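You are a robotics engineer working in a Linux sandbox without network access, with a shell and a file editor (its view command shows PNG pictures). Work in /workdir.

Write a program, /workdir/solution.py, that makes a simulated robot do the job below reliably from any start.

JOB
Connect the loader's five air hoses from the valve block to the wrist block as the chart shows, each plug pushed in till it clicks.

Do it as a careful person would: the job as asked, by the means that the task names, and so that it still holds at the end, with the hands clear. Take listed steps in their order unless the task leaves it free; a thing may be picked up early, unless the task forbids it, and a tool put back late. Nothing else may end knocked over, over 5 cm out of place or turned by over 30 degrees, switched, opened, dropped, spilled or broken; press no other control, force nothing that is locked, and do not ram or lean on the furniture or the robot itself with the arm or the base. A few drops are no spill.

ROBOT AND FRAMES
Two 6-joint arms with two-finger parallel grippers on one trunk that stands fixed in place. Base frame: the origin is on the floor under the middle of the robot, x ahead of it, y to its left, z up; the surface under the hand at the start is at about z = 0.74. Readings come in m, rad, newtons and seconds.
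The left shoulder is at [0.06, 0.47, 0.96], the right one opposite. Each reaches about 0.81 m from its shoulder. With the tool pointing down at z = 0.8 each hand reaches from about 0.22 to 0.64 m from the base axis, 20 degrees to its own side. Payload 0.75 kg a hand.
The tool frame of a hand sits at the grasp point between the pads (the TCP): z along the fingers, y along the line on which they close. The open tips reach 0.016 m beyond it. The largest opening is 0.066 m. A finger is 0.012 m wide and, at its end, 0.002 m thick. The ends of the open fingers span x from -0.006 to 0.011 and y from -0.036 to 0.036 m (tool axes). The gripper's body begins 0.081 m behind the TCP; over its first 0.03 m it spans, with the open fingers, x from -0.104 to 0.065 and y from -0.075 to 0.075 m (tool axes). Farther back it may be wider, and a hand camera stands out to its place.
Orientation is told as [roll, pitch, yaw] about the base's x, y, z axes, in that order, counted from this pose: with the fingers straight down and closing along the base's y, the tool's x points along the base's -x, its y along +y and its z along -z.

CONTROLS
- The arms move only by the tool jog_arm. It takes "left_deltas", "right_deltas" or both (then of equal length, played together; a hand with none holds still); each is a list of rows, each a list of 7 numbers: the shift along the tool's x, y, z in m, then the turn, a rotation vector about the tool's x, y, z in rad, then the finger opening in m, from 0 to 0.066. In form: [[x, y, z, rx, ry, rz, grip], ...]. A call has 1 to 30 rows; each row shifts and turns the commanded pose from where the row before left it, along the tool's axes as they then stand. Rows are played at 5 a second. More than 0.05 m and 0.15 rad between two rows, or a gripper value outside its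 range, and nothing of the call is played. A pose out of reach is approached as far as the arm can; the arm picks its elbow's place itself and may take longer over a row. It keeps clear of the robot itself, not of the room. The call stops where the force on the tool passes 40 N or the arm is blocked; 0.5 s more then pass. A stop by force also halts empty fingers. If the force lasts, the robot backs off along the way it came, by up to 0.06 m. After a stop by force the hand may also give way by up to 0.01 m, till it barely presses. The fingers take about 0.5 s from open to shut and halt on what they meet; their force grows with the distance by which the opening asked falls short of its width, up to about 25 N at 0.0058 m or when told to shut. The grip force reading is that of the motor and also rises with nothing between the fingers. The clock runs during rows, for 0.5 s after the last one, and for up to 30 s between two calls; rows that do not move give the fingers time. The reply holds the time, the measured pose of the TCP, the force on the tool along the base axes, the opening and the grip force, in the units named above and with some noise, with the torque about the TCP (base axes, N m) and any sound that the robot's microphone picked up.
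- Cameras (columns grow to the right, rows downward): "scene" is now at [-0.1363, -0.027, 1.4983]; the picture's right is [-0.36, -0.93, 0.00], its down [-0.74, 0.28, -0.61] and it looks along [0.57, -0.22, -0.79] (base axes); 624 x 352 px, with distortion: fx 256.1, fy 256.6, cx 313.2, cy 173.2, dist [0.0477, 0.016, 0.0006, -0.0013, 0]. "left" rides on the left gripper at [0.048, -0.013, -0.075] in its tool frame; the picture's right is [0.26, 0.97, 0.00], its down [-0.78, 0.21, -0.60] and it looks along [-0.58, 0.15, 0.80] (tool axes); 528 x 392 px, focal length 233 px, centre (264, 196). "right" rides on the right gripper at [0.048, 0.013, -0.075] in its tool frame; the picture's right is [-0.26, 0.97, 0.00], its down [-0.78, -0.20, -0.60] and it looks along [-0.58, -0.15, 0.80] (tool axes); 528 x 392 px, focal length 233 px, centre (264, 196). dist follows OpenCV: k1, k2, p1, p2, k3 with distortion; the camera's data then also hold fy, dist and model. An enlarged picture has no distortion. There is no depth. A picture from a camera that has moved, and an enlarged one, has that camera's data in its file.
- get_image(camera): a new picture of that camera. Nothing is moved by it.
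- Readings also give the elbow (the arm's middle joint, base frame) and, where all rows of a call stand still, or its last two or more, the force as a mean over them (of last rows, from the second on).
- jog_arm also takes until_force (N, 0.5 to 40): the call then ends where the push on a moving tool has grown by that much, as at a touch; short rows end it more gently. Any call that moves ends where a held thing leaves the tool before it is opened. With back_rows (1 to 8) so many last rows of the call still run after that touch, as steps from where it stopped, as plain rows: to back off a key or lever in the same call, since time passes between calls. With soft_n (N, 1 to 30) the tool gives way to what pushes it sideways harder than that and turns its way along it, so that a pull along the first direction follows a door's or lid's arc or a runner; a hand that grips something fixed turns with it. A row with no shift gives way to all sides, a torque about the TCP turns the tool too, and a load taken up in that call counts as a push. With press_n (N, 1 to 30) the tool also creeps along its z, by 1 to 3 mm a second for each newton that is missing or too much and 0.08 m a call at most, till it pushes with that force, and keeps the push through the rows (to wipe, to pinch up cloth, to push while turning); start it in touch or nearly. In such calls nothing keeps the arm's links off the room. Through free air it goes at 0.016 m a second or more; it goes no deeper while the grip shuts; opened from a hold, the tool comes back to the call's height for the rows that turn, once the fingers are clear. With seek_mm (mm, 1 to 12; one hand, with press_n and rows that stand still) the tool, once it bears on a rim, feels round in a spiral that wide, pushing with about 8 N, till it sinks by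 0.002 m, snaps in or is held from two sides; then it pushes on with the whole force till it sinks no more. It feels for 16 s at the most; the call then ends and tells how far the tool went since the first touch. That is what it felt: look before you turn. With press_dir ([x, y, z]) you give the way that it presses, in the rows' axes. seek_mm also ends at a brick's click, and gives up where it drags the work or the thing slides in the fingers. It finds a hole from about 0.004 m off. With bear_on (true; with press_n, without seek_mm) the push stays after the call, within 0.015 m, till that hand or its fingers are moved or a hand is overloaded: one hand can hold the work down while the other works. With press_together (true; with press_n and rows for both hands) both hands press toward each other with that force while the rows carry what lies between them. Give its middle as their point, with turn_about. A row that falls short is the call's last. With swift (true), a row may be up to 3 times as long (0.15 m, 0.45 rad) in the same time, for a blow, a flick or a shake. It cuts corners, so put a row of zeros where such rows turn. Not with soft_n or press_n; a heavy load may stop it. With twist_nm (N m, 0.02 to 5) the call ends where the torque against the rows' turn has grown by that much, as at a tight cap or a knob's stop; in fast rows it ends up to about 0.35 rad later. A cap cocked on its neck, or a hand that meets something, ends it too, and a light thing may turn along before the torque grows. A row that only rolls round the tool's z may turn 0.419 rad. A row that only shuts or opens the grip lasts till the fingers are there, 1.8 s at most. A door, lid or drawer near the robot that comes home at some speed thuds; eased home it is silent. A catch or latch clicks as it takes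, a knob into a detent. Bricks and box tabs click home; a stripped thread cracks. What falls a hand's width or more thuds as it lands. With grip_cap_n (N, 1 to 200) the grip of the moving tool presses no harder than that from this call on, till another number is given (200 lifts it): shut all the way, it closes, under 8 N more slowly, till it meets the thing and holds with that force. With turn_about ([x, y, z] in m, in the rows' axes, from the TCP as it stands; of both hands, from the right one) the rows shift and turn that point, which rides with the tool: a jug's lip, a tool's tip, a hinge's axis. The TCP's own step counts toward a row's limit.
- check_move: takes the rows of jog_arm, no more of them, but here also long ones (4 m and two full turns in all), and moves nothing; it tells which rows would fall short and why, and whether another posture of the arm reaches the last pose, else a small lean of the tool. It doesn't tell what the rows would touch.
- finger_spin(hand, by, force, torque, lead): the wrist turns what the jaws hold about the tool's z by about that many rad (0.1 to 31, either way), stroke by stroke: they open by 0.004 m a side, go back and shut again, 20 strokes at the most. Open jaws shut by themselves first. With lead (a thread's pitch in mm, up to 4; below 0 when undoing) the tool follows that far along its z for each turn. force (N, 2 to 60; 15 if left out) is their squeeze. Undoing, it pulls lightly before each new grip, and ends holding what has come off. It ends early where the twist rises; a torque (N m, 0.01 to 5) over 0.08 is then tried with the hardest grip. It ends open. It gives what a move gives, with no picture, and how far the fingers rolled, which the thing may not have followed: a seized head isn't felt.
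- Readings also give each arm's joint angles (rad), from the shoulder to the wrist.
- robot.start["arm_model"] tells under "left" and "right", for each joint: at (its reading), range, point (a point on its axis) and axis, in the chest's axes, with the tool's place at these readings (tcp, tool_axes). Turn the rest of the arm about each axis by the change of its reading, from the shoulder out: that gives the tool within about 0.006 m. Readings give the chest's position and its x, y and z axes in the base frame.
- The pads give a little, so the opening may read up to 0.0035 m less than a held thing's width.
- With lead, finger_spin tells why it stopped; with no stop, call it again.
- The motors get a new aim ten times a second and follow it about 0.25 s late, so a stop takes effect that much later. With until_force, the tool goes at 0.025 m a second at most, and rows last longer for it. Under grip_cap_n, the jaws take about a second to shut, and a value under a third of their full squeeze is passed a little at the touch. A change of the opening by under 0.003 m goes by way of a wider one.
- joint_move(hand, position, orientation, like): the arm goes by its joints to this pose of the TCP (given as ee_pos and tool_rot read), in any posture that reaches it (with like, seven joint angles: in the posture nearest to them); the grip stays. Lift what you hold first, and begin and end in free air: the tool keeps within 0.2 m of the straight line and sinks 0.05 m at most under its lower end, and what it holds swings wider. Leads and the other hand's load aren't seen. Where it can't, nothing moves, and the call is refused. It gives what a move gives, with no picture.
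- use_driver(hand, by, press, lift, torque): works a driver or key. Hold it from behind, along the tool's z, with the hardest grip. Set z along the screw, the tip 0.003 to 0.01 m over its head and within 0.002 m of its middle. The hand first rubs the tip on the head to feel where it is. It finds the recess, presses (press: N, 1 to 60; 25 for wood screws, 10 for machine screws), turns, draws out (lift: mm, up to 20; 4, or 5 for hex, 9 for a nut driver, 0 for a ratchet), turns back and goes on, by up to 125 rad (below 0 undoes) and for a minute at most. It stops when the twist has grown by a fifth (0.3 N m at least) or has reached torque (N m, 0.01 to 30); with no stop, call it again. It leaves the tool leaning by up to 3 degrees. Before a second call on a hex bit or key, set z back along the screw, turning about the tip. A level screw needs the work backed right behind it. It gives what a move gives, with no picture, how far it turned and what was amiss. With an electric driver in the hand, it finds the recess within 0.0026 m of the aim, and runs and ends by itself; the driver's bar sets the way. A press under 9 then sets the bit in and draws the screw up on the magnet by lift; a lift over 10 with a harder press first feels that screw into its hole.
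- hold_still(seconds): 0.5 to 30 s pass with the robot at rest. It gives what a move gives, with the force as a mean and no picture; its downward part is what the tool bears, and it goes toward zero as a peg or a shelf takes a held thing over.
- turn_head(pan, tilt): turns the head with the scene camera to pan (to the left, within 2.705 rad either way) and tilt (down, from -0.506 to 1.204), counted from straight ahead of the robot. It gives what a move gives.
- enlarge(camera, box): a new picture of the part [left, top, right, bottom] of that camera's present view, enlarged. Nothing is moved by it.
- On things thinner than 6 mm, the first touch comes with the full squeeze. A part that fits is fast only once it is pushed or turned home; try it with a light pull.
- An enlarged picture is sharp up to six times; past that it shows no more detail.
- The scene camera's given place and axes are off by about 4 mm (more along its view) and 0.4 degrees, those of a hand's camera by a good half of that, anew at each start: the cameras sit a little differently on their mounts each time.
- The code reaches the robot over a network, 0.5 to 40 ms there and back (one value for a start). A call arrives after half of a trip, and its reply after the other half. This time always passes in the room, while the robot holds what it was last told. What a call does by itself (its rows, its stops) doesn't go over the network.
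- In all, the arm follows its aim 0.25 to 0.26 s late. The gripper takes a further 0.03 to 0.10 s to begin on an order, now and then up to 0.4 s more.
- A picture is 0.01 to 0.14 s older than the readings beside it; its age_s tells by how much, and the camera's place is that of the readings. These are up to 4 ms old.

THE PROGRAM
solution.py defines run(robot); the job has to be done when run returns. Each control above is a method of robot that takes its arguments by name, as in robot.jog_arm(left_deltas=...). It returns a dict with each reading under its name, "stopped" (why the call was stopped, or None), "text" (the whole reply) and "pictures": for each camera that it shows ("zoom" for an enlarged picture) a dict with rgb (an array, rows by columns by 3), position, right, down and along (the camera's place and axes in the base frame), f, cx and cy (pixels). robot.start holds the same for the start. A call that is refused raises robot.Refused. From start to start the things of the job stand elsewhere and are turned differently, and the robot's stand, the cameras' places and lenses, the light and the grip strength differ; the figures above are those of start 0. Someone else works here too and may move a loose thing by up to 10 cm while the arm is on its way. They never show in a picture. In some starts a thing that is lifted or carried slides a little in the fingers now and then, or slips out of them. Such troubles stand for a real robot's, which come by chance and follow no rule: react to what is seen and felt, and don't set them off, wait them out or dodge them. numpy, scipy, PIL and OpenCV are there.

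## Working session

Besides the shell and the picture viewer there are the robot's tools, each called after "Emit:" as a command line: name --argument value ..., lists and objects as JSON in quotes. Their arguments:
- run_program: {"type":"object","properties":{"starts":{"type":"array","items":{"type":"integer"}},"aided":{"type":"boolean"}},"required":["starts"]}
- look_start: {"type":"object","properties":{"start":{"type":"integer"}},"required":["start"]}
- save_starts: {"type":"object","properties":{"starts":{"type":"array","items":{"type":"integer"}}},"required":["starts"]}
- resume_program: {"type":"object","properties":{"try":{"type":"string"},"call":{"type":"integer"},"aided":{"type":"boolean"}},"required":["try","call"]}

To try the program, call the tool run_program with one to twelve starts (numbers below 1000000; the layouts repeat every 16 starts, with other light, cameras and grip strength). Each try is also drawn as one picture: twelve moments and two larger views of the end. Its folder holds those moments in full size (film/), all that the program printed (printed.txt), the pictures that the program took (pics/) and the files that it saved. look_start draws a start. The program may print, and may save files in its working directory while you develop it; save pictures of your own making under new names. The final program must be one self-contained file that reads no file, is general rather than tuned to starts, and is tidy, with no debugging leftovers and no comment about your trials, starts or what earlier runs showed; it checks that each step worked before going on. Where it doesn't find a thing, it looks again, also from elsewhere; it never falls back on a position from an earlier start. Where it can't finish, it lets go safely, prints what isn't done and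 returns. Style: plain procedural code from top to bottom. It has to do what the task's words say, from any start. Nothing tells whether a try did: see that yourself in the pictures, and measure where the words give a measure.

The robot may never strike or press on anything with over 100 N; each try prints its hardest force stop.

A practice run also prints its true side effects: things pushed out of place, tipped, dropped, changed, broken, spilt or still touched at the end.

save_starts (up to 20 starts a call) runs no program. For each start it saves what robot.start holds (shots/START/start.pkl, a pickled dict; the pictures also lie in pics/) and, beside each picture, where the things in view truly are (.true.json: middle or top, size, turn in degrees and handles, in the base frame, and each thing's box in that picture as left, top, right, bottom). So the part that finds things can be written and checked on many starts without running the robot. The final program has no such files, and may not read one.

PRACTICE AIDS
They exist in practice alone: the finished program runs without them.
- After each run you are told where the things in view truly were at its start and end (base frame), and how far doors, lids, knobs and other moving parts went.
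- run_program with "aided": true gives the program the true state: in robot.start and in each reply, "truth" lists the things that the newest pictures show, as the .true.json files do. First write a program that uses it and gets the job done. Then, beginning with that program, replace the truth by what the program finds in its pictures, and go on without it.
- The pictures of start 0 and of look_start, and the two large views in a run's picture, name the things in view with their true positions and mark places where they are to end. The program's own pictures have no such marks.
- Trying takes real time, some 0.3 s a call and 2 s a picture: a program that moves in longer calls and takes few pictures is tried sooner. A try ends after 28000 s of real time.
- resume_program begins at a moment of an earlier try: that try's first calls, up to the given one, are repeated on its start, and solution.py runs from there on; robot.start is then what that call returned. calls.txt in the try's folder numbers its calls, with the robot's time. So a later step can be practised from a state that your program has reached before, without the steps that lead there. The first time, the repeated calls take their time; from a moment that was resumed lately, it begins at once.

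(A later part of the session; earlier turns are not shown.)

View /workdir/tmp/a.png

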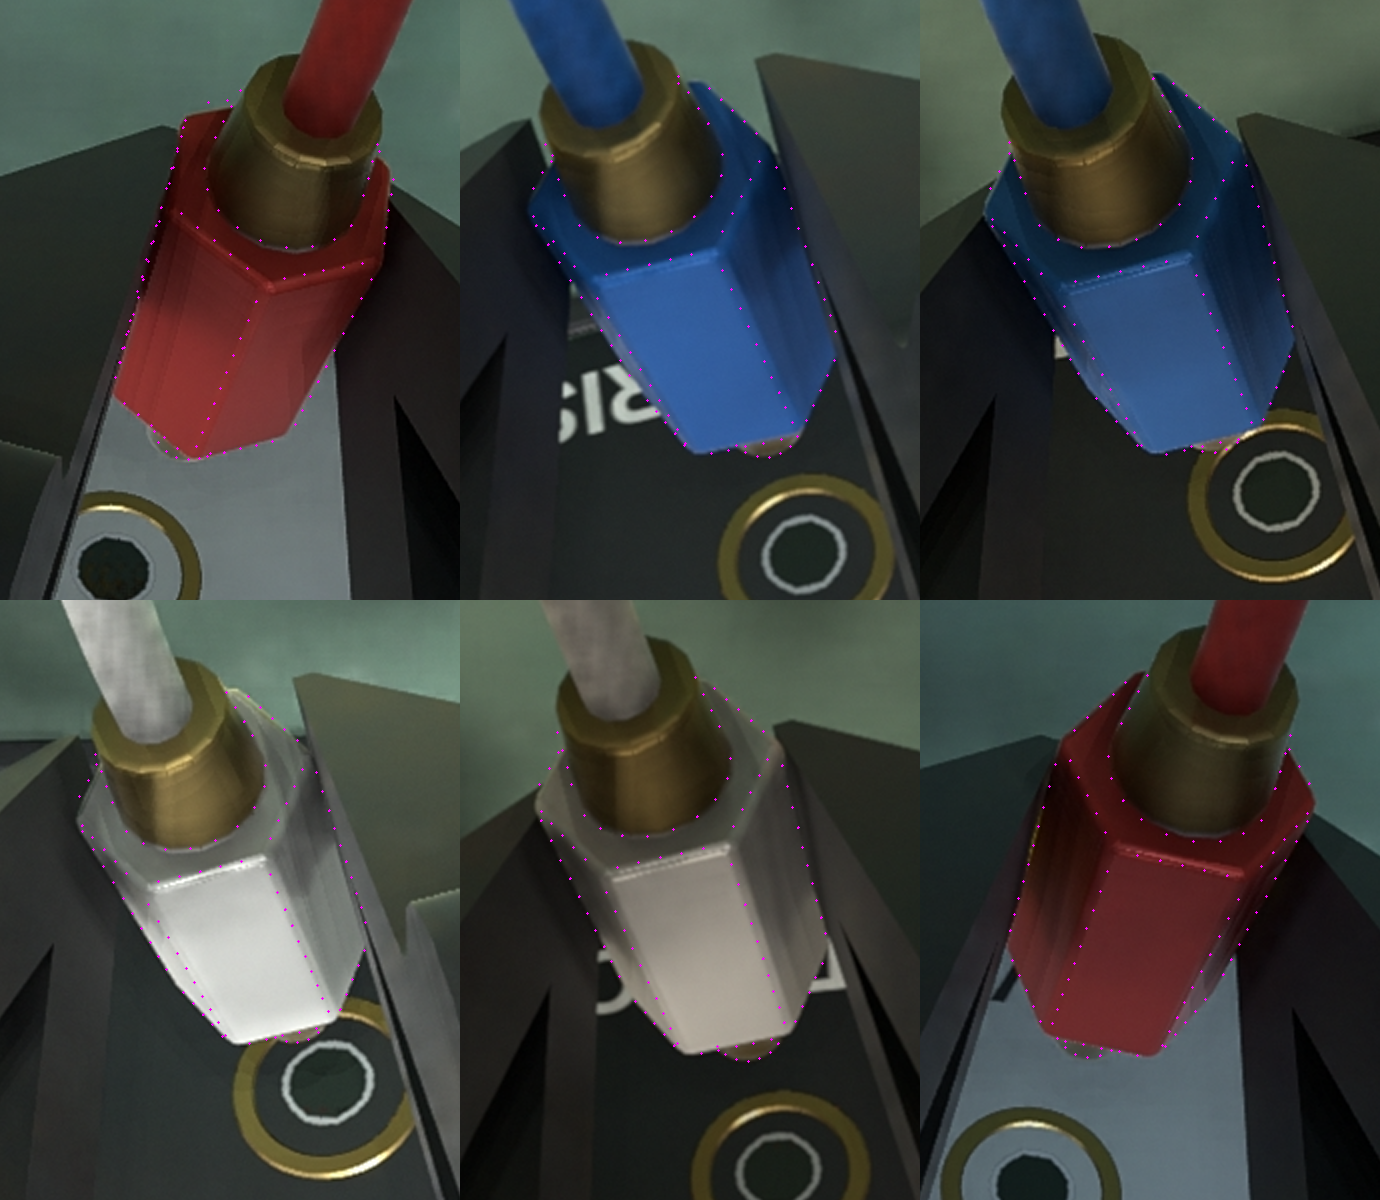

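```bash
cd /workdir; wc -l src/*.py; cat build.py; cat src/p1_vision.py
```

```text
   36 src/devhead.py
  332 src/p1_vision.py
  215 src/p2_plugs.py
  233 src/p3_motion.py
  549 src/p4_job.py
 1365 total
import sys,re
src=''.join(open(f'/workdir/src/{p}.py').read() for p in ('p1_vision','p2_plugs','p3_motion','p4_job'))
if len(sys.argv)>1 and sys.argv[1]=='final':
    src=''.join(l for l in src.splitlines(True) if not re.match(r'\s*note(_\w+)?\(',l))
else:
    src+=open('/workdir/src/devhead.py').read()+f"RESUME = {repr('/workdir/runs/'+sys.argv[1]) if len(sys.argv)>1 else None}\n"
compile(src,'solution.py','exec'); open('/workdir/solution.py','w').write(src)
"""Connect the loader's five air hoses from the valve block to the wrist block as the chart shows.

A plug's frame has x along its nose and its origin in the middle of its hexagon. A block's frame has x into its
ports and its origin at the mouth of the middle port. Lengths are in m, angles in rad, forces in N.
"""
from collections import Counter
from itertools import combinations

import cv2
import numpy as np
from scipy.optimize import least_squares, linear_sum_assignment
from scipy.spatial.transform import Rotation

UP = np.array([0.0, 0.0, 1.0])
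TOOL_DOWN = np.diag([-1.0, 1.0, -1.0])
HANDS = ('left', 'right')
BLOCK_NAMES = ('valve', 'wrist')
COLOURS = ('blue', 'red', 'yellow', 'green', 'white')
ENDS = {(colour, side) for colour in COLOURS for side in (0, 1)}

TABLE_Z = 0.74
PORT_Z = 0.785
PORT_PITCH = 0.044
BLOCK_TOP = 0.0355
RING_RADIUS = 0.00896
FACE_RES = 0.0005

HEX_RADIUS = 0.00852
HEX_HALF = 0.0133
NOSE_RADIUS = 0.00335
NOSE_TIP = 0.0259
FERRULE_RADII = (0.0053, 0.00435)
FERRULE_END = -0.0206
HOSE_RADIUS = 0.003
HOSE_LENGTH = 0.42
LYING_Z = TABLE_Z + 0.0076

JOINTS = [0, 1, 3, 4, 5, 6]
JOINT_STIFFNESS = np.array([77.0, 240.0, 210.0, 46.0, 95.0, 30.0])
FULL_STRETCH = 0.59
WIDE_OPEN = 0.066
FINGER_TIP = 0.016
HOVER = 0.055
PITCHES = np.radians([26, 20, 14])
HARDEST_PUSH = 24
MOST_ROUNDS = 40


# ---------------------------------------------------------------- geometry and pictures

def unit(vector):
    return np.asarray(vector, float) / np.linalg.norm(vector)


def rotation(vector):
    return cv2.Rodrigues(np.asarray(vector, float))[0]


def rotation_vector(matrix):
    skew = np.array([matrix[2, 1] - matrix[1, 2], matrix[0, 2] - matrix[2, 0], matrix[1, 0] - matrix[0, 1]]) / 2
    return skew if np.linalg.norm(skew) < 1e-3 and np.trace(matrix) > 0 else cv2.Rodrigues(matrix)[0].ravel()


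def frame_along(axis, roll=0.0):
    """A frame with x along the axis and y level, then rolled about x."""
    side = unit(np.cross(UP, axis))
    return np.c_[unit(axis), side, np.cross(unit(axis), side)] @ rotation([roll, 0, 0])


def project(view, points):
    rays = np.asarray(points) - view['position']
    depth = np.maximum(rays @ view['along'], 1e-3)
    return np.stack([view['f'] * (rays @ view['right']) / depth + view['cx'],
                     view['f'] * (rays @ view['down']) / depth + view['cy']], -1)


def corrected(view, error, pivot):
    """The view with its camera turned about the pivot by error[3:] and shifted by error[:3]."""
    turn = rotation(error[3:])
    axes = {name: turn @ view[name] for name in ('right', 'down', 'along')}
    return {**view, **axes, 'position': pivot + turn @ (view['position'] - pivot) + error[:3]}


def rectify(view, origin, across, down, width, height, res):
    """The picture on a plane: pixel (i, j) shows the point origin + res * (i * across + j * down)."""
    lens = np.array([[view['f'], 0, view['cx'] - 0.5], [0, view['f'], view['cy'] - 0.5], [0, 0, 1]])
    axes = np.array([view['right'], view['down'], view['along']])
    mapping = lens @ axes @ np.c_[across * res, down * res, origin - view['position']]
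    return cv2.warpPerspective(view['rgb'].astype(np.float32), mapping, (width, height),
                               flags=cv2.INTER_LINEAR | cv2.WARP_INVERSE_MAP)


def sample(image, pixels):
    """Values at a grid of (column, row) places."""
    return cv2.remap(image, pixels.astype(np.float32), None, cv2.INTER_LINEAR)


def blur(image, sigma):
    return cv2.GaussianBlur(image, (0, 0), sigma)


def ramp(value, zero, one):
    return np.clip((value - zero) / (one - zero), 0, 1)


def vertex(before, at, after):
    """Where the parabola through three neighbouring values has its top."""
    return np.clip(0.5 * (before - after) / np.minimum(before - 2 * at + after, -1e-9), -1, 1)


def peak(score):
    """Column, row and height of the highest point; the height is -1 where that lies on the border."""
    j, i = np.unravel_index(score.argmax(), score.shape)
    if 0 < i < score.shape[1] - 1 and 0 < j < score.shape[0] - 1:
        return i + vertex(*score[j, i - 1:i + 2]), j + vertex(*score[j - 1:j + 2, i]), float(score[j, i])
    return i, j, -1.0


def mat_colour(view):
    """Log colour of the green mat, which every other colour is judged against; None if too little of it shows."""
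    logs = np.log(blur(view['rgb'].astype(np.float32), 1.5)[::3, ::3].reshape(-1, 3) + 4)
    tint = (logs[:, 0] + logs[:, 2]) / 2 - logs[:, 1]
    mat = logs[(tint > -0.42) & (tint < -0.09) & (logs[:, 1] > np.log(45)) & (np.abs(logs[:, 0] - logs[:, 2]) < 0.45)]
    if len(mat) < 200:
        return None
    return (np.median(mat - mat[:, 1:2], 0) + np.median(mat[:, 1])).astype(np.float32)


def colour_maps(image, mat):
    """How far each pixel is of each hose colour, of brass and of the mat, from 0 to 1."""
    logs = np.log(image + 4) - mat
    red, blue = logs[..., 0] - logs[..., 1], logs[..., 2] - logs[..., 1]
    lit = ramp(logs.max(-1), -1.6, -1.2)
    warm = ramp(red, 0.08, 0.2) * ramp(red, 0.8, 0.6) * lit
    return {'blue': ramp(blue - red, 0.35, 0.75) * ramp(blue, 0.15, 0.4) * lit,
            'red': ramp(red, 0.6, 0.95) * lit,
            'yellow': warm * ramp(blue, -0.5, -0.85),
            'green': ramp(red, -0.17, -0.36) * ramp(blue, -0.08, -0.25) * lit,
            'white': ramp(red, 0.06, 0.15) * ramp(np.hypot(red - 0.21, blue - 0.08), 0.25, 0.15)
            * ramp(logs[..., 1], -0.55, -0.2),
            'brass': warm * ramp(blue, -0.05, -0.2) * ramp(blue, -1.0, -0.7),
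            'mat': ramp(np.hypot(red, blue), 0.2, 0.12) * lit}


# ---------------------------------------------------------------- the blocks

def brassiness(image):
    image = image + 12
    return np.log(np.minimum(image[..., 0], 1.3 * image[..., 1]) / image[..., 2])


def ring_score(image, res):
    """Correlation of a rectified face with a port's brass ring."""
    steps = np.arange(-int(0.015 / res), int(0.015 / res) + 1) * res
    radius = np.hypot(*np.meshgrid(steps, steps))
    inside = (radius > 0.005) & (radius < 0.0145)
    ring = np.exp(-0.5 * ((radius - RING_RADIUS) / 0.0013) ** 2)
    ring = unit((ring - ring[inside].mean()) * inside).astype(np.float32)
    disc = (inside / inside.sum()).astype(np.float32)
    brass = brassiness(image)
    spread = np.maximum(cv2.filter2D(brass * brass, -1, disc) - cv2.filter2D(brass, -1, disc) ** 2, 0)
    return cv2.filter2D(brass, -1, ring) / np.sqrt((spread + 0.03 ** 2) * inside.sum())


def find_port_rows(view, middle):
    """The two best rows of five rings around a point, from left to right, as (score, centre, yaw)."""
    res, found, rows = 0.001, [], []
    for yaw in np.radians(np.arange(-12, 12.1, 1.5)):
        ahead, left, _ = rotation(UP * yaw).T
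        origin = np.r_[middle[:2], PORT_Z] + 0.2 * ahead + 0.5 * left
        rings = cv2.dilate(ring_score(rectify(view, origin, -left, -ahead, 1000, 400, res), res), np.ones((3, 3)))
        five = np.array([np.roll(rings, round(k * PORT_PITCH / res), 1) for k in range(-2, 3)])
        score = (five.mean(0) + five.min(0)) / 2
        for _ in range(3):
            j, i = np.unravel_index(score.argmax(), score.shape)
            found.append((score[j, i], origin - res * (i * left + j * ahead), yaw))
            score[:, max(0, i - 200):i + 200] = -1
    for row in sorted(found, key=lambda row: -row[0]):
        if all(np.linalg.norm(row[1] - other[1]) > 0.2 for other in rows):
            rows.append(row)
    return sorted(rows[:2], key=lambda row: -row[1][1])


def block_faces(block):
    """The planes of the front and of the top, as rectify takes them."""
    ahead, left, _ = block['frame'].T
    corner = block['centre'] + 0.14 * left
    return [(corner + 0.06 * UP, -left, -UP, 560, 240, FACE_RES),
            (corner + 0.07 * ahead + BLOCK_TOP * UP, -left, -ahead, 560, 180, FACE_RES)]


def texture(image):
    grey = np.log(image[..., :2].mean(2) + 20)
    return blur(grey, 1.2) - blur(grey, 5)


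def measure_block(view, centre, yaw):
    """A block's frame from its five rings, with patches of its lettering to know it by; None without the rings."""
    places = np.arange(2, -3, -1)
    for _ in range(3):
        left, rings, scores = rotation(UP * yaw)[:, 1], [], []
        for place in places:
            origin = centre + left * (place * PORT_PITCH + 0.025) + UP * 0.025
            i, j, score = peak(ring_score(rectify(view, origin, -left, -UP, 101, 101, FACE_RES), FACE_RES)[34:67, 34:67])
            ray = origin - FACE_RES * ((i + 34) * left + (j + 34) * UP) - view['position']
            rings.append(view['position'] + ray * (PORT_Z - view['position'][2]) / ray[2])
            scores.append(score)
        centre, step = np.mean(rings, 0), places @ np.array(rings) / 10
        yaw = np.arctan2(-step[0], step[1])
        view = {**view, 'position': centre + (view['position'] - centre) * PORT_PITCH / np.linalg.norm(step)}
    note('block', centre, np.degrees(yaw), np.array(scores), np.linalg.norm(step))
    if min(scores) < 0.4 or abs(np.linalg.norm(step) - PORT_PITCH) > 0.0005:
        return None
    block = {'centre': centre, 'frame': rotation(UP * yaw), 'patches': []}
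    columns = 280 - 88 * places
    front = ([(i, 120, 26, 26) for i in columns] + [(i + d, 76, 22, 18) for i in columns for d in (-14, 14)]
             + [(i, 170, 24, 16) for i in 280 + 36 * places])
    top = [(i + d, 112, 22, 22) for i in columns for d in (-14, 14)] + [(i, 66, 26, 18) for i in 280 + 40 * places]
    pictures = [rectify(view, *face) for face in block_faces(block)]
    for picture, boxes in zip(pictures, (front, top)):
        fine = texture(picture)
        block['patches'].append([(i, j, fine[j - h:j + h + 1, i - w:i + w + 1].copy()) for i, j, w, h in boxes])
    block['labels'] = [lettering(pictures[1][86:136, i - 44:i + 45]) for i in columns]
    return block


def port_place(block, port):
    return block['centre'] + block['frame'][:, 1] * (2 - port) * PORT_PITCH


def mouth_of(cell, end):
    """The mouth of the port that the chart gives for an end."""
    return port_place(cell['blocks'][end[1]], cell['chart'][end[0]][end[1]])


def match_patches(view, block, reach):
    """Pairs of a point on the block and the pixel where the view shows it."""
    pairs = []
    for face, patches in zip(block_faces(block), block['patches']):
        origin, across, down = face[:3]
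        fine = np.pad(texture(rectify(view, *face)), reach)
        for i, j, patch in patches:
            h, w = patch.shape[0] // 2, patch.shape[1] // 2
            window = fine[j - h:j + h + 1 + 2 * reach, i - w:i + w + 1 + 2 * reach]
            di, dj, score = peak(cv2.matchTemplate(window, patch, cv2.TM_CCOEFF_NORMED))
            if score > 0.6:
                point = origin + FACE_RES * (i * across + j * down)
                pairs.append((point, project(view, point + FACE_RES * ((di - reach) * across + (dj - reach) * down))))
    return pairs


def locate_hand(view, blocks, tcp):
    """The shift and turn that make a hand camera's view agree with the blocks; None if too little of them shows."""
    error = np.zeros(6)
    for reach in (40, 12, 5):
        pairs = [pair for block in blocks for pair in match_patches(corrected(view, error, tcp), block, reach)]
        if len(pairs) < 6:
            return None
        points, pixels = map(np.array, zip(*pairs))
        weights = np.linalg.norm(points - view['position'], axis=1)[:, None] / view['f'] / 0.0003

        def misfit(trial):
            misses = (project(corrected(view, trial, tcp), points) - pixels) * weights
            return np.r_[misses.ravel(), trial / np.repeat([0.01, 0.06], 3)]

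        for scale in (10, 3, 1) if reach > 10 else (1,):
            error = least_squares(misfit, error, loss='cauchy', f_scale=scale, x_scale=np.repeat([0.001, 0.01], 3)).x
    agreeing = np.sum(np.hypot(*misfit(error)[:-6].reshape(-1, 2).T) < 3)
    note('locate', error[:3] * 1e3, np.degrees(error[3:]), agreeing)
    return error if agreeing >= 9 else None


# ---------------------------------------------------------------- the chart

def lettering(image):
    """The shape of the word or digit in a picture, light or dark, as a unit vector."""
    grey = image.mean(2)
    ink = np.abs(grey - np.median(grey))
    _, parts, boxes, _ = cv2.connectedComponentsWithStats((ink > 0.45 * np.percentile(ink, 98)).astype(np.uint8))
    letters = [k for k, (_, top, _, height, _) in enumerate(boxes) if 0 < top < len(ink) - height and height > 10]
    if not letters:
        return np.zeros(48 * 20)
    i, j, w, h = cv2.boundingRect(np.isin(parts, letters).astype(np.uint8))
    shape = blur(cv2.resize(ink[j:j + h, i:i + w], (48, 20), interpolation=cv2.INTER_AREA), 1.0).ravel()
    return unit(shape - shape.mean())


def find_bars(image, mat):
    """Left and right end of the chart's bar of each colour but white, in pixels; None if one is missing."""
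    maps, bars = colour_maps(image, mat), {}
    for colour in COLOURS[:4]:
        mask = cv2.morphologyEx((maps[colour] > 0.5).astype(np.uint8), cv2.MORPH_CLOSE, np.ones((1, 9)))
        outlines = [cv2.convexHull(outline) for outline in cv2.findContours(mask, cv2.RETR_EXTERNAL, 1)[0]]
        for outline in sorted(outlines, key=cv2.contourArea, reverse=True):
            sides = sorted(cv2.minAreaRect(outline)[1])
            if sides[0] > 6 and 4 < sides[1] / sides[0] < 14 and cv2.contourArea(outline) > 0.8 * np.prod(sides):
                pixels = np.argwhere(cv2.fillConvexPoly(np.zeros_like(mask), outline, 1))[:, ::-1]
                middle = pixels.mean(0)
                along = np.linalg.eigh(np.cov(pixels.T))[1][:, 1]
                half = np.sqrt(3) * np.std(pixels @ along) * along * np.sign(along[0])
                bars[colour] = np.array([middle - half, middle + half])
                break
    return bars if len(bars) == 4 else None


def read_chart(view, mat, blocks, middle):
    """For each colour, its port on the valve block and on the wrist block; None if the chart can't be read."""
    left = blocks[0]['frame'][:, 1]
    image = rectify(view, middle + 0.3 * left + 0.2 * UP, -left, -UP, 800, 530, 0.00075)
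    bars = find_bars(image, mat)
    if bars is None:
        return None
    order = sorted(bars, key=lambda colour: bars[colour][:, 1].mean())
    ends = np.concatenate([bars[colour] for colour in order])
    readings = []
    for white in range(5):
        upright = np.array([(x, 75 + 50 * row) for row in range(5) if row != white for x in (100, 400)], float)
        mapping = cv2.findHomography(ends, upright)[0]
        if mapping is None or np.abs(cv2.perspectiveTransform(ends[None], mapping) - upright).max() > 5:
            continue
        sheet = cv2.warpPerspective(image, mapping, (560, 350))
        likeness, ports = 0, []
        for block, columns in zip(blocks, (slice(25, 92), slice(410, 555))):
            words = [lettering(sheet[50 + 50 * row:100 + 50 * row, columns]) for row in range(5)]
            match = np.array(words) @ np.array(block['labels']).T
            rows, chosen = linear_sum_assignment(-match)
            likeness += match[rows, chosen].mean() / 2
            ports.append(chosen.tolist())
            note('chart', white, match[rows, chosen], np.sort(match, 1)[:, -2])
        readings.append((likeness, dict(zip(order[:white] + ['white'] + order[white:], zip(*ports)))))
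    likeness, chart = max(readings, key=lambda reading: reading[0], default=(0, None))
    return chart if likeness > 0.6 else None
```

```bash
cd /workdir; cat src/p2_plugs.py
```

```text
# ---------------------------------------------------------------- plugs and rings

def table_maps(views, mat, middle, size):
    """Colour maps of a patch of the table from above, a pixel a mm with columns along x and rows along y.

    Under (colour, 'gap') is each point's distance from the nearest thing of that colour.
    """
    origin = np.r_[middle[:2] - np.array(size) / 2, LYING_Z]
    width, height = (round(1000 * side) for side in size)
    image = np.max([rectify(view, origin, *np.eye(3)[:2], width, height, 0.001) for view in views], 0)
    maps = {**colour_maps(blur(image, 0.6), mat), 'origin': origin[:2]}
    for colour in COLOURS:
        solid = cv2.morphologyEx((maps[colour] > 0.5).astype(np.uint8), cv2.MORPH_OPEN, np.ones((3, 3)))
        maps[colour, 'gap'] = np.minimum(cv2.distanceTransform(1 - solid, cv2.DIST_L2, 5), 100) / 1000
    return maps


def values_at(maps, name, centres, headings=0.0, along=0, across=0):
    """A map's values at the points (along, across), in mm, from each centre with its heading; a row for each."""
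    x, y = [grid.ravel() / 1000 for grid in np.meshgrid(along, across)]
    cos, sin = np.cos(np.atleast_1d(headings))[:, None], np.sin(np.atleast_1d(headings))[:, None]
    points = np.atleast_2d(centres)[:, None, :2] + np.stack([cos * x - sin * y, sin * x + cos * y], -1)
    return sample(maps[name], 1000 * (points - maps['origin']))


def cover(maps, name, centres, headings, along, across):
    return values_at(maps, name, centres, headings, along, across).mean(1)


def find_plugs(maps, colour):
    """The plugs of a colour that lie on the table: thick bars with brass at both ends and a hose behind."""
    thick = blur(maps[colour], 5) - blur(maps[colour], 15)
    tops = (thick > 0.36) & (thick == cv2.dilate(thick, np.ones((15, 15))))
    shifts = np.arange(-0.006, 0.0061, 0.001)
    dx, dy, headings = [grid.ravel() for grid in np.meshgrid(shifts, shifts, np.radians(np.arange(0, 360, 4)))]
    plugs = []
    for j, i in sorted(np.argwhere(tops), key=lambda top: -thick[tuple(top)])[:8]:
        centres = maps['origin'] + np.array([i, j]) / 1000 + np.c_[dx, dy]
        body = cover(maps, colour, centres, headings, (-11, -6, 0, 6, 11), (-6, -2, 2, 6))
        around = (cover(maps, colour, centres, headings, (-10, 0, 10), (-12, 12))
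                  + cover(maps, colour, centres, headings, (-18, 18), (-8, 8))) / 2
        ferrule = cover(maps, 'brass', centres, headings, (-19, -17), (-2, 0, 2))
        nose = cover(maps, 'brass', centres, headings, (19, 22), (-1, 1))
        hose = (cover(maps, colour, centres, headings, (-26, -29, -32, -36), (-1, 1))
                - cover(maps, colour, centres, headings, (29, 32, 36), (-1, 1)))
        score = 0.5 * body - 0.4 * around + 0.15 * ferrule + 0.1 * nose + 0.25 * hose
        k = score.argmax()
        if score[k] < 0.55 or body[k] < 0.55 or ferrule[k] + nose[k] < 0.5 or hose[k] < 0.2:
            continue
        gaps = {other: values_at(maps, (other, 'gap'), centres[k], headings[k], (-8, -4, 0, 3)).min()
                for other in COLOURS if other != colour}
        plugs.append({'colour': colour, 'centre': np.r_[centres[k], LYING_Z], 'frame': rotation(UP * headings[k]),
                      'score': score[k], 'gaps': gaps})
    return sorted(plugs, key=lambda plug: -plug['score'])[:2]


def find_hose(maps, colour):
    """Points along a hose, its heading at each, and how far each lies from the hoses of other colours."""
    thin = blur(maps[colour], 1.5) - blur(maps[colour], 6)
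    centres = maps['origin'] + np.argwhere(thin[::2, ::2] > 0.4)[:1000, ::-1] * 0.002
    if len(centres) == 0:
        return np.zeros((0, 3)), np.zeros(0), np.zeros(0)
    turns = np.radians(np.arange(0, 180, 6))
    fits = np.array([cover(maps, colour, centres, turn, (-14, -9, -4, 0, 4, 9, 14), (-1.5, 0, 1.5))
                     - cover(maps, colour, centres, turn, (-9, 0, 9), (-9, -6, 6, 9)) for turn in turns])
    centres, headings = centres[fits.max(0) > 0.85], turns[fits.argmax(0)][fits.max(0) > 0.85]
    if len(centres) == 0:
        return np.zeros((0, 3)), np.zeros(0), np.zeros(0)
    gaps = np.min([values_at(maps, (other, 'gap'), centres, headings, (-6, 0, 6)).min(1)
                   for other in COLOURS if other != colour], 0)
    return np.c_[centres, np.full(len(centres), LYING_Z)], headings, gaps


def plug_edges(eye):
    """Points on the edges of a plug that show from the eye, and the edges' directions, in the plug's frame."""
    ahead, angles = np.array([1.0, 0, 0]), np.arange(6) * np.pi / 3
    corners = HEX_RADIUS * np.c_[np.zeros(6), np.cos(angles), np.sin(angles)]
    normals = np.c_[np.zeros(6), np.cos(angles + np.pi / 6), np.sin(angles + np.pi / 6)]
    flat = HEX_RADIUS * np.cos(np.pi / 6)
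    facing, end, side = normals @ eye > flat, HEX_HALF * ahead, unit(np.cross(ahead, eye))
    dome = (NOSE_TIP - NOSE_RADIUS) * ahead
    lines = [(corners[k] - end, corners[k] + end, 10) for k in range(6) if facing[k] or facing[k - 1]]
    for sign in (-1, 1):
        lines += [(corners[k] + sign * end, corners[k - 5] + sign * end, 5)
                  for k in range(6) if facing[k] or sign * eye[0] > HEX_HALF]
        lines.append((end + sign * NOSE_RADIUS * side, dome + sign * NOSE_RADIUS * side, 5))
        lines.append((sign * FERRULE_RADII[0] * side - end, sign * FERRULE_RADII[1] * side + FERRULE_END * ahead, 4))
    edges = [(a + (b - a) * (k + 1) / (count + 1), unit(b - a)) for a, b, count in lines for k in range(count)]
    forward = unit(np.cross(eye - dome, side))
    for centre, radius, out in ((dome, NOSE_RADIUS, forward * np.sign(forward[0])),
                                (-end, FERRULE_RADII[0], np.cross(side, ahead))):
        edges += [(centre + radius * (out * np.cos(t) + side * np.sin(t)), side * np.cos(t) - out * np.sin(t))
                  for t in np.linspace(-1.3, 1.3, 9)]
    points, directions = map(np.array, zip(*edges))
    rays = (eye - points) / np.linalg.norm(eye - points, axis=1)[:, None]
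    sight = points[:, None] + rays[:, None] * np.arange(0.001, 0.04, 0.001)[:, None]
    x, radius = sight[..., 0], np.hypot(sight[..., 1], sight[..., 2])
    in_body = (np.abs(x) < HEX_HALF) & ((sight @ normals.T).max(2) < flat - 0.0001)
    in_rear = (x < -HEX_HALF) & (radius < np.where(x > FERRULE_END, FERRULE_RADII[1] - 0.0002, HOSE_RADIUS + 0.0005))
    in_nose = (x > HEX_HALF) & (x < NOSE_TIP - 0.001) & (radius < NOSE_RADIUS - 0.0006)
    shown = ~(in_body | in_rear | in_nose).any(1)
    return points[shown], directions[shown]


def outline(view, centre, frame):
    """A plug's edge points in its own frame, their pixels and normals in the view, and the pixels in a mm."""
    points, directions = plug_edges(frame.T @ (view['position'] - centre))
    pixels = project(view, centre + points @ frame.T)
    along = project(view, centre + (points + 1e-4 * directions) @ frame.T) - pixels
    normals = along[:, ::-1] * [1, -1] / np.linalg.norm(along, axis=1)[:, None]
    return points, pixels, normals, 0.001 * view['f'] / ((centre - view['position']) @ view['along'])


def picture_slopes(view, sigma):
    """How the log of each colour changes along the columns and along the rows."""
    logs = blur(np.log(view['rgb'].astype(np.float32) + 20), sigma)
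    return [cv2.Sobel(logs, -1, *order, scale=1 / 8) for order in ((1, 0), (0, 1))]


def edge_strength(slopes, places, normals):
    """From 0 to 1, how sharply the picture changes along each normal, at a row of places for each."""
    change = sum(sample(slopes[k], places - 0.5) * normals[:, k, None, None] for k in (0, 1))
    return 1 - 0.04 / (np.linalg.norm(change, axis=2) + 0.04)


def slide_to_edges(view, slopes, centre, frame):
    """The centre, up to 6 mm across the view, at which a plug's outline covers the most edges."""
    _, pixels, normals, pixels_per_mm = outline(view, centre, frame)
    steps = np.arange(-6, 6.1, 0.4)
    shifts = np.stack(np.meshgrid(steps, steps), -1).reshape(-1, 2)
    right, down = shifts[edge_strength(slopes, pixels[:, None] + shifts * pixels_per_mm, normals).mean(0).argmax()]
    return centre + 0.001 * (right * view['right'] + down * view['down'])


def snap_to_edges(view, slopes, centre, frame, widths):
    """Move a plug's outline onto the picture's edges, seeking them within widths (mm); gives (score, centre, frame)."""
    drift, doubt = np.zeros(6), np.array([0.01, 0.01, 0.01, 0.5, 0.12, 0.12])
    for width in widths:
        points, pixels, normals, pixels_per_mm = outline(view, centre, frame)
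        offsets = np.linspace(-2.5, 2.5, 41) * width
        edge = edge_strength(slopes, pixels[:, None] + normals[:, None] * offsets[:, None] * pixels_per_mm, normals)
        before, at, after = edge[:, :-2], edge[:, 1:-1], edge[:, 2:]
        tops = at * (at >= before) * (at >= after)
        weights = tops * np.exp(-0.5 * (offsets[1:-1] / width) ** 2)
        best = np.arange(len(points)), weights.argmax(1)
        gaps = offsets[1:-1][best[1]] + (offsets[1] - offsets[0]) * vertex(before[best], at[best], after[best])
        motions = [*np.eye(3), *np.cross(np.eye(3)[:, None], points)]
        effect = np.array([((project(view, centre + (points + 1e-5 * motion) @ frame.T) - pixels) * normals).sum(1)
                           for motion in motions]).T / (1e-5 * pixels_per_mm)
        step, noise = np.zeros(6), max(0.6 * width, 0.24)
        for _ in range(4):
            trusted = effect.T * weights[best] / (noise ** 2 + (gaps - effect @ step) ** 2)
            step = np.linalg.solve(trusted @ effect + np.diag(doubt ** -2), trusted @ gaps - drift / doubt ** 2)
        drift += step
        centre, frame = centre + frame @ step[:3], frame @ rotation(step[3:])
    return np.mean(tops[best] * np.exp(-0.5 * ((gaps - effect @ step) / 0.2) ** 2)), centre, frame


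def fit_plug(view, guesses):
    """The plug's pose that fits the picture best, from guesses of (centre, axis), as (score, centre, frame)."""
    soft, sharp = picture_slopes(view, 1.8), picture_slopes(view, 1.0)
    starts = [(centre, frame_along(axis, roll)) for centre, axis in guesses for roll in np.radians(range(0, 60, 10))]
    rough = [snap_to_edges(view, sharp, slide_to_edges(view, soft, centre, frame), frame, (1.0, 0.7, 0.5))
             for centre, frame in starts]
    rough.sort(key=lambda fit: -fit[0])
    fine = [snap_to_edges(view, sharp, centre, frame, (0.7, 0.5, 0.35, 0.25)) for _, centre, frame in rough[:3]]
    return max(fine, key=lambda fit: fit[0])


def standing_out(view, block, mouth):
    """How far the plug in a port stands out from where it is when fully home."""
    ahead, left, _ = block['frame'].T
    slopes, centre, scores = picture_slopes(view, 0.8), mouth - HEX_HALF * ahead, []
    outs, asides = [grid.ravel() for grid in np.meshgrid(np.arange(-0.002, 0.011, 0.0002), np.linspace(-0.001, 0.001, 7))]
    for roll in np.radians(range(0, 60, 6)):
        frame = frame_along(ahead, roll)
        points, _, normals, _ = outline(view, centre, frame)
        outside = points[:, 0] < HEX_HALF + 1e-4
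        places = (centre + points[outside] @ frame.T)[:, None] - outs[:, None] * ahead + asides[:, None] * left
        scores.append(edge_strength(slopes, project(view, places), normals[outside]).mean(0))
    return outs[np.max(scores, 0).argmax()]


def fit_ring(view, block, mouth):
    """Where the view puts the ring that should lie around the mouth; None if too little of it shows."""
    left, res, radius = block['frame'][:, 1], 0.0002, RING_RADIUS
    brass = blur(brassiness(rectify(view, mouth + 0.025 * (left + UP), -left, -UP, 251, 251, res)), 1.2)
    angles = np.radians(np.arange(0, 360, 5))
    spokes = np.c_[np.cos(angles), np.sin(angles)]

    def ridge(centres):
        inner, on, outer = [sample(brass, 125 + (centres[:, None] + (radius + offset) * spokes) / res)
                            for offset in (-0.0024, 0, 0.0024)]
        return on - np.maximum(inner, outer)

    steps = np.arange(-0.011, 0.0111, 0.0005)
    centres = np.stack(np.meshgrid(steps, steps), -1).reshape(-1, 2)
    centre = centres[np.clip(ridge(centres), 0, 0.3).sum(1).argmax()]
    radii = radius + np.linspace(-0.0026, 0.0026, 27)
    for _ in range(3):
        heights = ridge(centre[None])[0]
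        shown = heights > max(0.06, 0.45 * np.percentile(heights, 85))
        if shown.sum() < 16:
            note('ring hidden', shown.sum())
            return None
        profiles = sample(brass, 125 + (centre + radii[:, None] * spokes[shown, None]) / res)
        mass = np.maximum(profiles - (profiles[:, 13] - 0.6 * heights[shown])[:, None], 0)
        gaps, effect = mass @ radii / mass.sum(1) - radius, np.c_[spokes[shown], np.full(shown.sum(), radius)]
        step = least_squares(lambda trial: np.r_[(effect @ trial - gaps) / 0.0002, trial[2] / 0.01], np.zeros(3),
                             loss='soft_l1', x_scale=[0.001, 0.001, 0.1]).x
        centre = centre + step[:2]
    note('ring', centre * 1e3, 'size', step[2], 'arc', shown.sum(), 'height', np.median(heights[shown]), 'rms', 1e3 * np.std(effect @ step - gaps))
    return view['position'] + (mouth - centre[0] * left - centre[1] * UP - view['position']) / (1 + step[2])
```

```bash
cd /workdir; cat src/p3_motion.py; cat src/devhead.py
```

```text
# ---------------------------------------------------------------- the hands

def new_hand(robot, name):
    """All that is kept about one hand; error is how far it truly is from its reading, as a shift and a turn."""
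    model = robot.start['arm_model'][name]
    joints = {key: np.array(model[key], float)[JOINTS] for key in ('at', 'range', 'point', 'axis')}
    u, _, v = np.linalg.svd(np.array(model['tool_axes']).T)
    hand = {'robot': robot, 'name': name, 'reply': robot.start, 'error': np.zeros(6), 'grip': WIDE_OPEN, 'middle': None,
            'clicked': False, 'joints': joints, 'tool': (np.array(model['tcp']), u @ v)}
    position, frame = tool_pose(hand)
    view = robot.start['pictures'][name]
    hand['camera'] = {**view, 'position': frame.T @ (view['position'] - position),
                      **{axis: frame.T @ view[axis] for axis in ('right', 'down', 'along')}}
    return hand


def reading(hand, name):
    return np.array(hand['reply'][hand['name'] + '_' + name])


def tool_pose(hand):
    """Where the TCP and the tool's frame truly are, as far as is known."""
    frame = Rotation.from_euler('xyz', reading(hand, 'tool_rot')).as_matrix() @ TOOL_DOWN
    return reading(hand, 'ee_pos') + hand['error'][:3], rotation(hand['error'][3:]) @ frame


def tool_frame(axis, pitch, roll):
    """The tool over a plug with this axis: its fingers lean toward the nose by pitch, then it rolls about the axis."""
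    return frame_along(axis, roll) @ rotation([0, -pitch, 0]) @ TOOL_DOWN


def arm_pose(hand, angles):
    """The TCP, the tool's frame, the Jacobian and the joints' places at these angles."""
    joints, start = hand['joints'], hand['robot'].start
    turn, offset = np.array(start['chest axes']).T, np.array(start['chest position'])
    axes, points = [], []
    for axis, point, angle in zip(joints['axis'], joints['point'], angles - joints['at']):
        axes.append(turn @ axis)
        points.append(turn @ point + offset)
        turn = turn @ rotation(axis * angle)
        offset = points[-1] - turn @ point
    tcp = turn @ hand['tool'][0] + offset
    return tcp, turn @ hand['tool'][1], np.c_[np.cross(axes, tcp - points), axes].T, np.array(points)


def strain(hand, position, frame):
    """How awkward a pose is for the arm: 0 with room to spare, infinite if it is out of reach."""
    position, frame = position - hand['error'][:3], rotation(-hand['error'][3:]) @ frame
    angles = hand['joints']['at'].copy()
    tcp, _, _, points = arm_pose(hand, angles)
    stretch = np.linalg.norm(position - frame[:, 2] * np.linalg.norm(tcp - points[4]) - points[1])
    if stretch > FULL_STRETCH:
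        return np.inf
    for _ in range(25):
        tcp, tool, jacobian, _ = arm_pose(hand, angles)
        miss = np.r_[position - tcp, rotation_vector(frame @ tool.T)]
        if np.abs(miss).max() < 1e-3:
            break
        step = np.linalg.solve(jacobian.T @ jacobian + 1e-5 * np.eye(6), jacobian.T @ miss)
        angles += step * min(1, 0.35 / np.abs(step).max())
    low, high = hand['joints']['range'].T
    if np.abs(miss).max() > 1e-3 or np.any(angles < low + 0.1) or np.any(angles > high - 0.1) or angles[4] < 0.25:
        return np.inf
    return ramp(stretch, FULL_STRETCH - 0.04, FULL_STRETCH) ** 2 + ramp(angles[4], 0.7, 0.25) ** 2


def rows_for(frame, travel, turn, grip, step):
    """Rows that shift a tool with this frame by travel and turn it by turn, both along the base axes."""
    count = int(max(1, np.ceil(np.linalg.norm(travel) / step), np.ceil(np.linalg.norm(turn) / (0.1 + step))))
    return [np.r_[(rotation(turn * k / count) @ frame).T @ travel / count, frame.T @ turn / count, grip].tolist()
            for k in range(count)]


def shift(hand, travel, turn=np.zeros(3), step=0.03, rest=0):
    """Move the hand's command by a travel and a turn; False if the arm was stopped or fell short."""
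    unturn = rotation(-hand['error'][3:])
    rows = rows_for(unturn @ tool_pose(hand)[1], travel, unturn @ turn, hand['grip'], step)
    rows += [[0, 0, 0, 0, 0, 0, hand['grip']]] * rest
    for first in range(0, len(rows), 30):
        hand['reply'] = hand['robot'].jog_arm(**{hand['name'] + '_deltas': rows[first:first + 30]})
        hand['clicked'] |= any(sound in str(hand['reply'].get('heard')) for sound in ('snap', 'click'))
        if hand['reply']['stopped'] or 'out of reach' in hand['reply']['text']:
            note('STOP', hand['name'], hand['reply']['stopped'], [l for l in hand['reply']['text'].split('\n') if 'reach' in l])
            return False
    return True


def move(hand, position, frame, step=0.03):
    now, turned = tool_pose(hand)
    return shift(hand, position - now, rotation_vector(frame @ turned.T), step)


def glide(hand, position, frame, axis):
    """A slow step along an axis toward a pose, taking out most of the hand's offset from that line."""
    now, turned = tool_pose(hand)
    miss = position - now
    return shift(hand, 0.7 * miss + 0.3 * axis * (miss @ axis), 0.7 * rotation_vector(frame @ turned.T), 0.004)


def set_grip(hand, opening):
    hand['grip'] = opening
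    shift(hand, np.zeros(3), rest=2)


def holds_plug(hand):
    return hand['grip'] == 0 and 0.011 < reading(hand, 'opening') < 0.019


def in_reach(hand, poses):
    """Whether the robot itself finds that the hand can go through these poses."""
    rows, unturn, (now, turned) = [], rotation(-hand['error'][3:]), tool_pose(hand)
    for position, frame in poses:
        rows += rows_for(unturn @ turned, position - now, unturn @ rotation_vector(frame @ turned.T), hand['grip'], 4)
        now, turned = position, frame
    text = hand['robot'].check_move(**{hand['name'] + '_deltas': rows})['text']
    note('check', hand['name'], text[:200])
    return 'every row is in reach' in text


def park(hand):
    """Take the empty hand up and to its own side, out of the scene camera's view of the table."""
    goal = np.array([0.30, 0.44 if hand['name'] == 'left' else -0.46, 1.02])
    position, frame = tool_pose(hand)
    if position[2] < 0.87:
        shift(hand, UP * (0.89 - position[2]))
    for _ in range(3):
        if np.linalg.norm(tool_pose(hand)[0] - goal) > 0.025:
            move(hand, goal, TOOL_DOWN, 0.04)


# ---------------------------------------------------------------- looking

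def zoom(robot, camera, view, point, angle):
    """An enlarged picture around a point, reaching about an angle to either side; view tells where the camera is."""
    size = np.array(view['rgb'].shape[1::-1])
    half = size / 2 * min(1, 2 * angle * view['f'] / size[0])
    middle = np.clip(project(view, point), half, size - half)
    return robot.enlarge(camera=camera, box=np.r_[middle - half, middle + half].astype(int).tolist())['pictures']['zoom']


def hand_view(hand, point=None, angle=None):
    """The hand camera's picture with the hand's error put right: all of it, or enlarged around a point."""
    position, frame = tool_pose(hand)
    if point is None:
        view = hand['robot'].get_image(camera=hand['name'])['pictures'][hand['name']]
    else:
        view = zoom(hand['robot'], hand['name'], hand['camera'], frame.T @ (point - position), angle)
    view = corrected(view, hand['error'], reading(hand, 'ee_pos'))
    if point is None and mat_colour(view) is not None:
        hand['mat'] = mat_colour(view)
    return view


def update_error(hand, blocks):
    """Measure the hand's error anew against the blocks; False if they didn't show well enough."""
    change = locate_hand(hand_view(hand), blocks, tool_pose(hand)[0])
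    if change is not None:
        turn = rotation_vector(rotation(change[3:]) @ rotation(hand['error'][3:]))
        hand['error'] = np.r_[hand['error'][:3] + change[:3], turn]
    note('error', hand['name'], hand['error'][:3] * 1e3, np.degrees(hand['error'][3:]))
    return change is not None


def survey(robot):
    """Find both blocks and read the chart, turning the head elsewhere if need be; None if that fails."""
    for pan, tilt in ((-0.08, 0.85), (0.1, 0.8), (-0.3, 0.8)):
        robot.turn_head(pan=pan, tilt=tilt)
        scene = robot.get_image(camera='scene')['pictures']['scene']
        ahead = np.array([0.55, 0.9 * np.sin(pan), 0.8])
        wide = zoom(robot, 'scene', scene, ahead, 0.45)
        blocks = [measure_block(zoom(robot, 'scene', scene, centre + 0.01, 0.2), centre, yaw)
                  for _, centre, yaw in find_port_rows(wide, ahead)]
        mat = mat_colour(wide)
        if mat is None or len(blocks) < 2 or None in blocks:
            continue
        behind = (blocks[0]['centre'] + blocks[1]['centre']) / 2 + 0.22 * blocks[0]['frame'][:, 0] + 0.09 * UP
        for aside, angle in ((0, 0.3), (0.12, 0.3), (-0.12, 0.3), (0, 0.5)):
            middle = behind + aside * blocks[0]['frame'][:, 1]
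            chart = read_chart(zoom(robot, 'scene', scene, middle, angle), mat, blocks, middle)
            if chart:
                return {'scene': scene, 'mat': mat, 'blocks': blocks, 'chart': chart, 'seated': set()}
    return None


def calibrate(hand, block, blocks):
    """Show the hand its block, from one place after another, till its error is known."""
    ahead, left, _ = block['frame'].T
    for back, aside, height, pitch in ((0.065, 0, 0.085, 0.45), (0.08, 0.03, 0.11, 0.35), (0.08, -0.03, 0.09, 0.55)):
        move(hand, block['centre'] - back * ahead + aside * left + height * UP, tool_frame(ahead, pitch, 0), 0.04)
        if update_error(hand, blocks):
            return True
    return False


def plugs_in(maps, cell):
    """The plugs of unfinished hoses that lie in front of the blocks."""
    block = cell['blocks'][0]
    colours = [colour for colour in COLOURS if not {(colour, 0), (colour, 1)} <= cell['seated']]
    return [plug for colour in colours for plug in find_plugs(maps, colour)
            if (plug['centre'] - block['centre']) @ block['frame'][:, 0] < 0]


def plugs_from_head(robot, cell):
    valve, wrist = [block['centre'] * [1, 1, 0] + [-0.16, 0, LYING_Z] for block in cell['blocks']]
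    views = [zoom(robot, 'scene', cell['scene'], point, 0.31) for point in (valve + [0, 0.03, 0], wrist - [0, 0.08, 0])]
    cell['table'] = table_maps(views, cell['mat'], (valve + wrist) / 2 - [0.01, 0.02, 0], (0.38, 0.9))
    return plugs_in(cell['table'], cell)


def plugs_from_hand(hand, cell, aside):
    """Look straight down beside the robot's deck, which hides the table's near edge from the head."""
    side = HANDS.index(hand['name'])
    position = np.array([0.27, cell['blocks'][side]['centre'][1] + (1 - 2 * side) * aside, 0.98])
    move(hand, position, tool_frame(np.array([1.0, 0, 0]), -0.1, 0), 0.04)
    return plugs_in(table_maps([hand_view(hand)], hand['mat'], position, (0.3, 0.56)), cell)


def plugs_in_ports(robot, cell):
    """For each end whose port shows a plug of the right colour, how far that plug stands out."""
    outs = {}
    for side, block in enumerate(cell['blocks']):
        ahead, left, _ = block['frame'].T
        view = zoom(robot, 'scene', cell['scene'], block['centre'] - 0.01 * ahead, 0.2)
        for colour in COLOURS:
            mouth = mouth_of(cell, (colour, side))
            strip = colour_maps(rectify(view, mouth + 0.004 * left, -left, -ahead, 9, 50, 0.001), cell['mat'])
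            body, ferrule = strip[colour][6:21].mean(), strip['brass'][20:, 3:6].mean()
            note('port', colour, side, body, ferrule, 1e3 * standing_out(view, block, mouth))
            if body > 0.5 and ferrule > 0.08:
                outs[colour, side] = standing_out(view, block, mouth)
    return outs


# ---- dev only
import pickle as _pickle, time as _time, traceback as _tb
np.set_printoptions(precision=3, suppress=True, linewidth=200)
_LOG = []; _STATES = []; _NPIC = [0]
def note(*a):
    with open('notes.txt', 'a') as f:
        print(f'[{len(_LOG)}]', *[round(float(x), 4) if isinstance(x, (float, np.floating)) else x for x in a], file=f)
def note_state(hands, cell):
    _STATES.append(len(_LOG))
    _pickle.dump(([{k: v for k, v in h.items() if k != 'robot'} for h in hands], {k: v for k, v in cell.items() if k != 'table'}, None, hands[0]['robot'].start), open(f'state_{len(_LOG)}.pkl', 'wb'))
class _Spy:
    def __init__(s, robot): s._r = robot; s.start = robot.start; s.Refused = robot.Refused
    def __getattr__(s, name):
        def call(**k):
            r = getattr(s._r, name)(**k)
            _LOG.append((name, k, {a: b for a, b in r.items() if a != 'pictures'}))
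            if r.get('pictures'):
                v = list(r['pictures'].values())[0]; cv2.imwrite(f'v{len(_LOG):04d}.png', v['rgb'][..., ::-1]); _LOG[-1][2]['view'] = {a: b for a, b in v.items() if a != 'rgb'}
            if r.get('heard'): note('HEARD', r['heard'])
            return r
        return call
_run = run
def run(robot):
    t = _time.time(); spy = _Spy(robot)
    try:
        if RESUME:
            hands, cell, failures, spy.start = _pickle.load(open(RESUME, 'rb'))
            for h in hands: h['robot'] = spy; h['clicked'] = False
            connect_hoses(spy, hands, cell)
        else: _run(spy)
    except Exception: note(_tb.format_exc()); raise
    finally:
        _pickle.dump(_LOG, open('log.pkl', 'wb')); L = open('notes.txt').read()
        print('calls', len(_LOG), 'real', round(_time.time() - t), 'seated', L.count(' seated ') - L.count('] seated '), 'failed', L.count('FAILED'), 'stops', L.count('STOP'))
```

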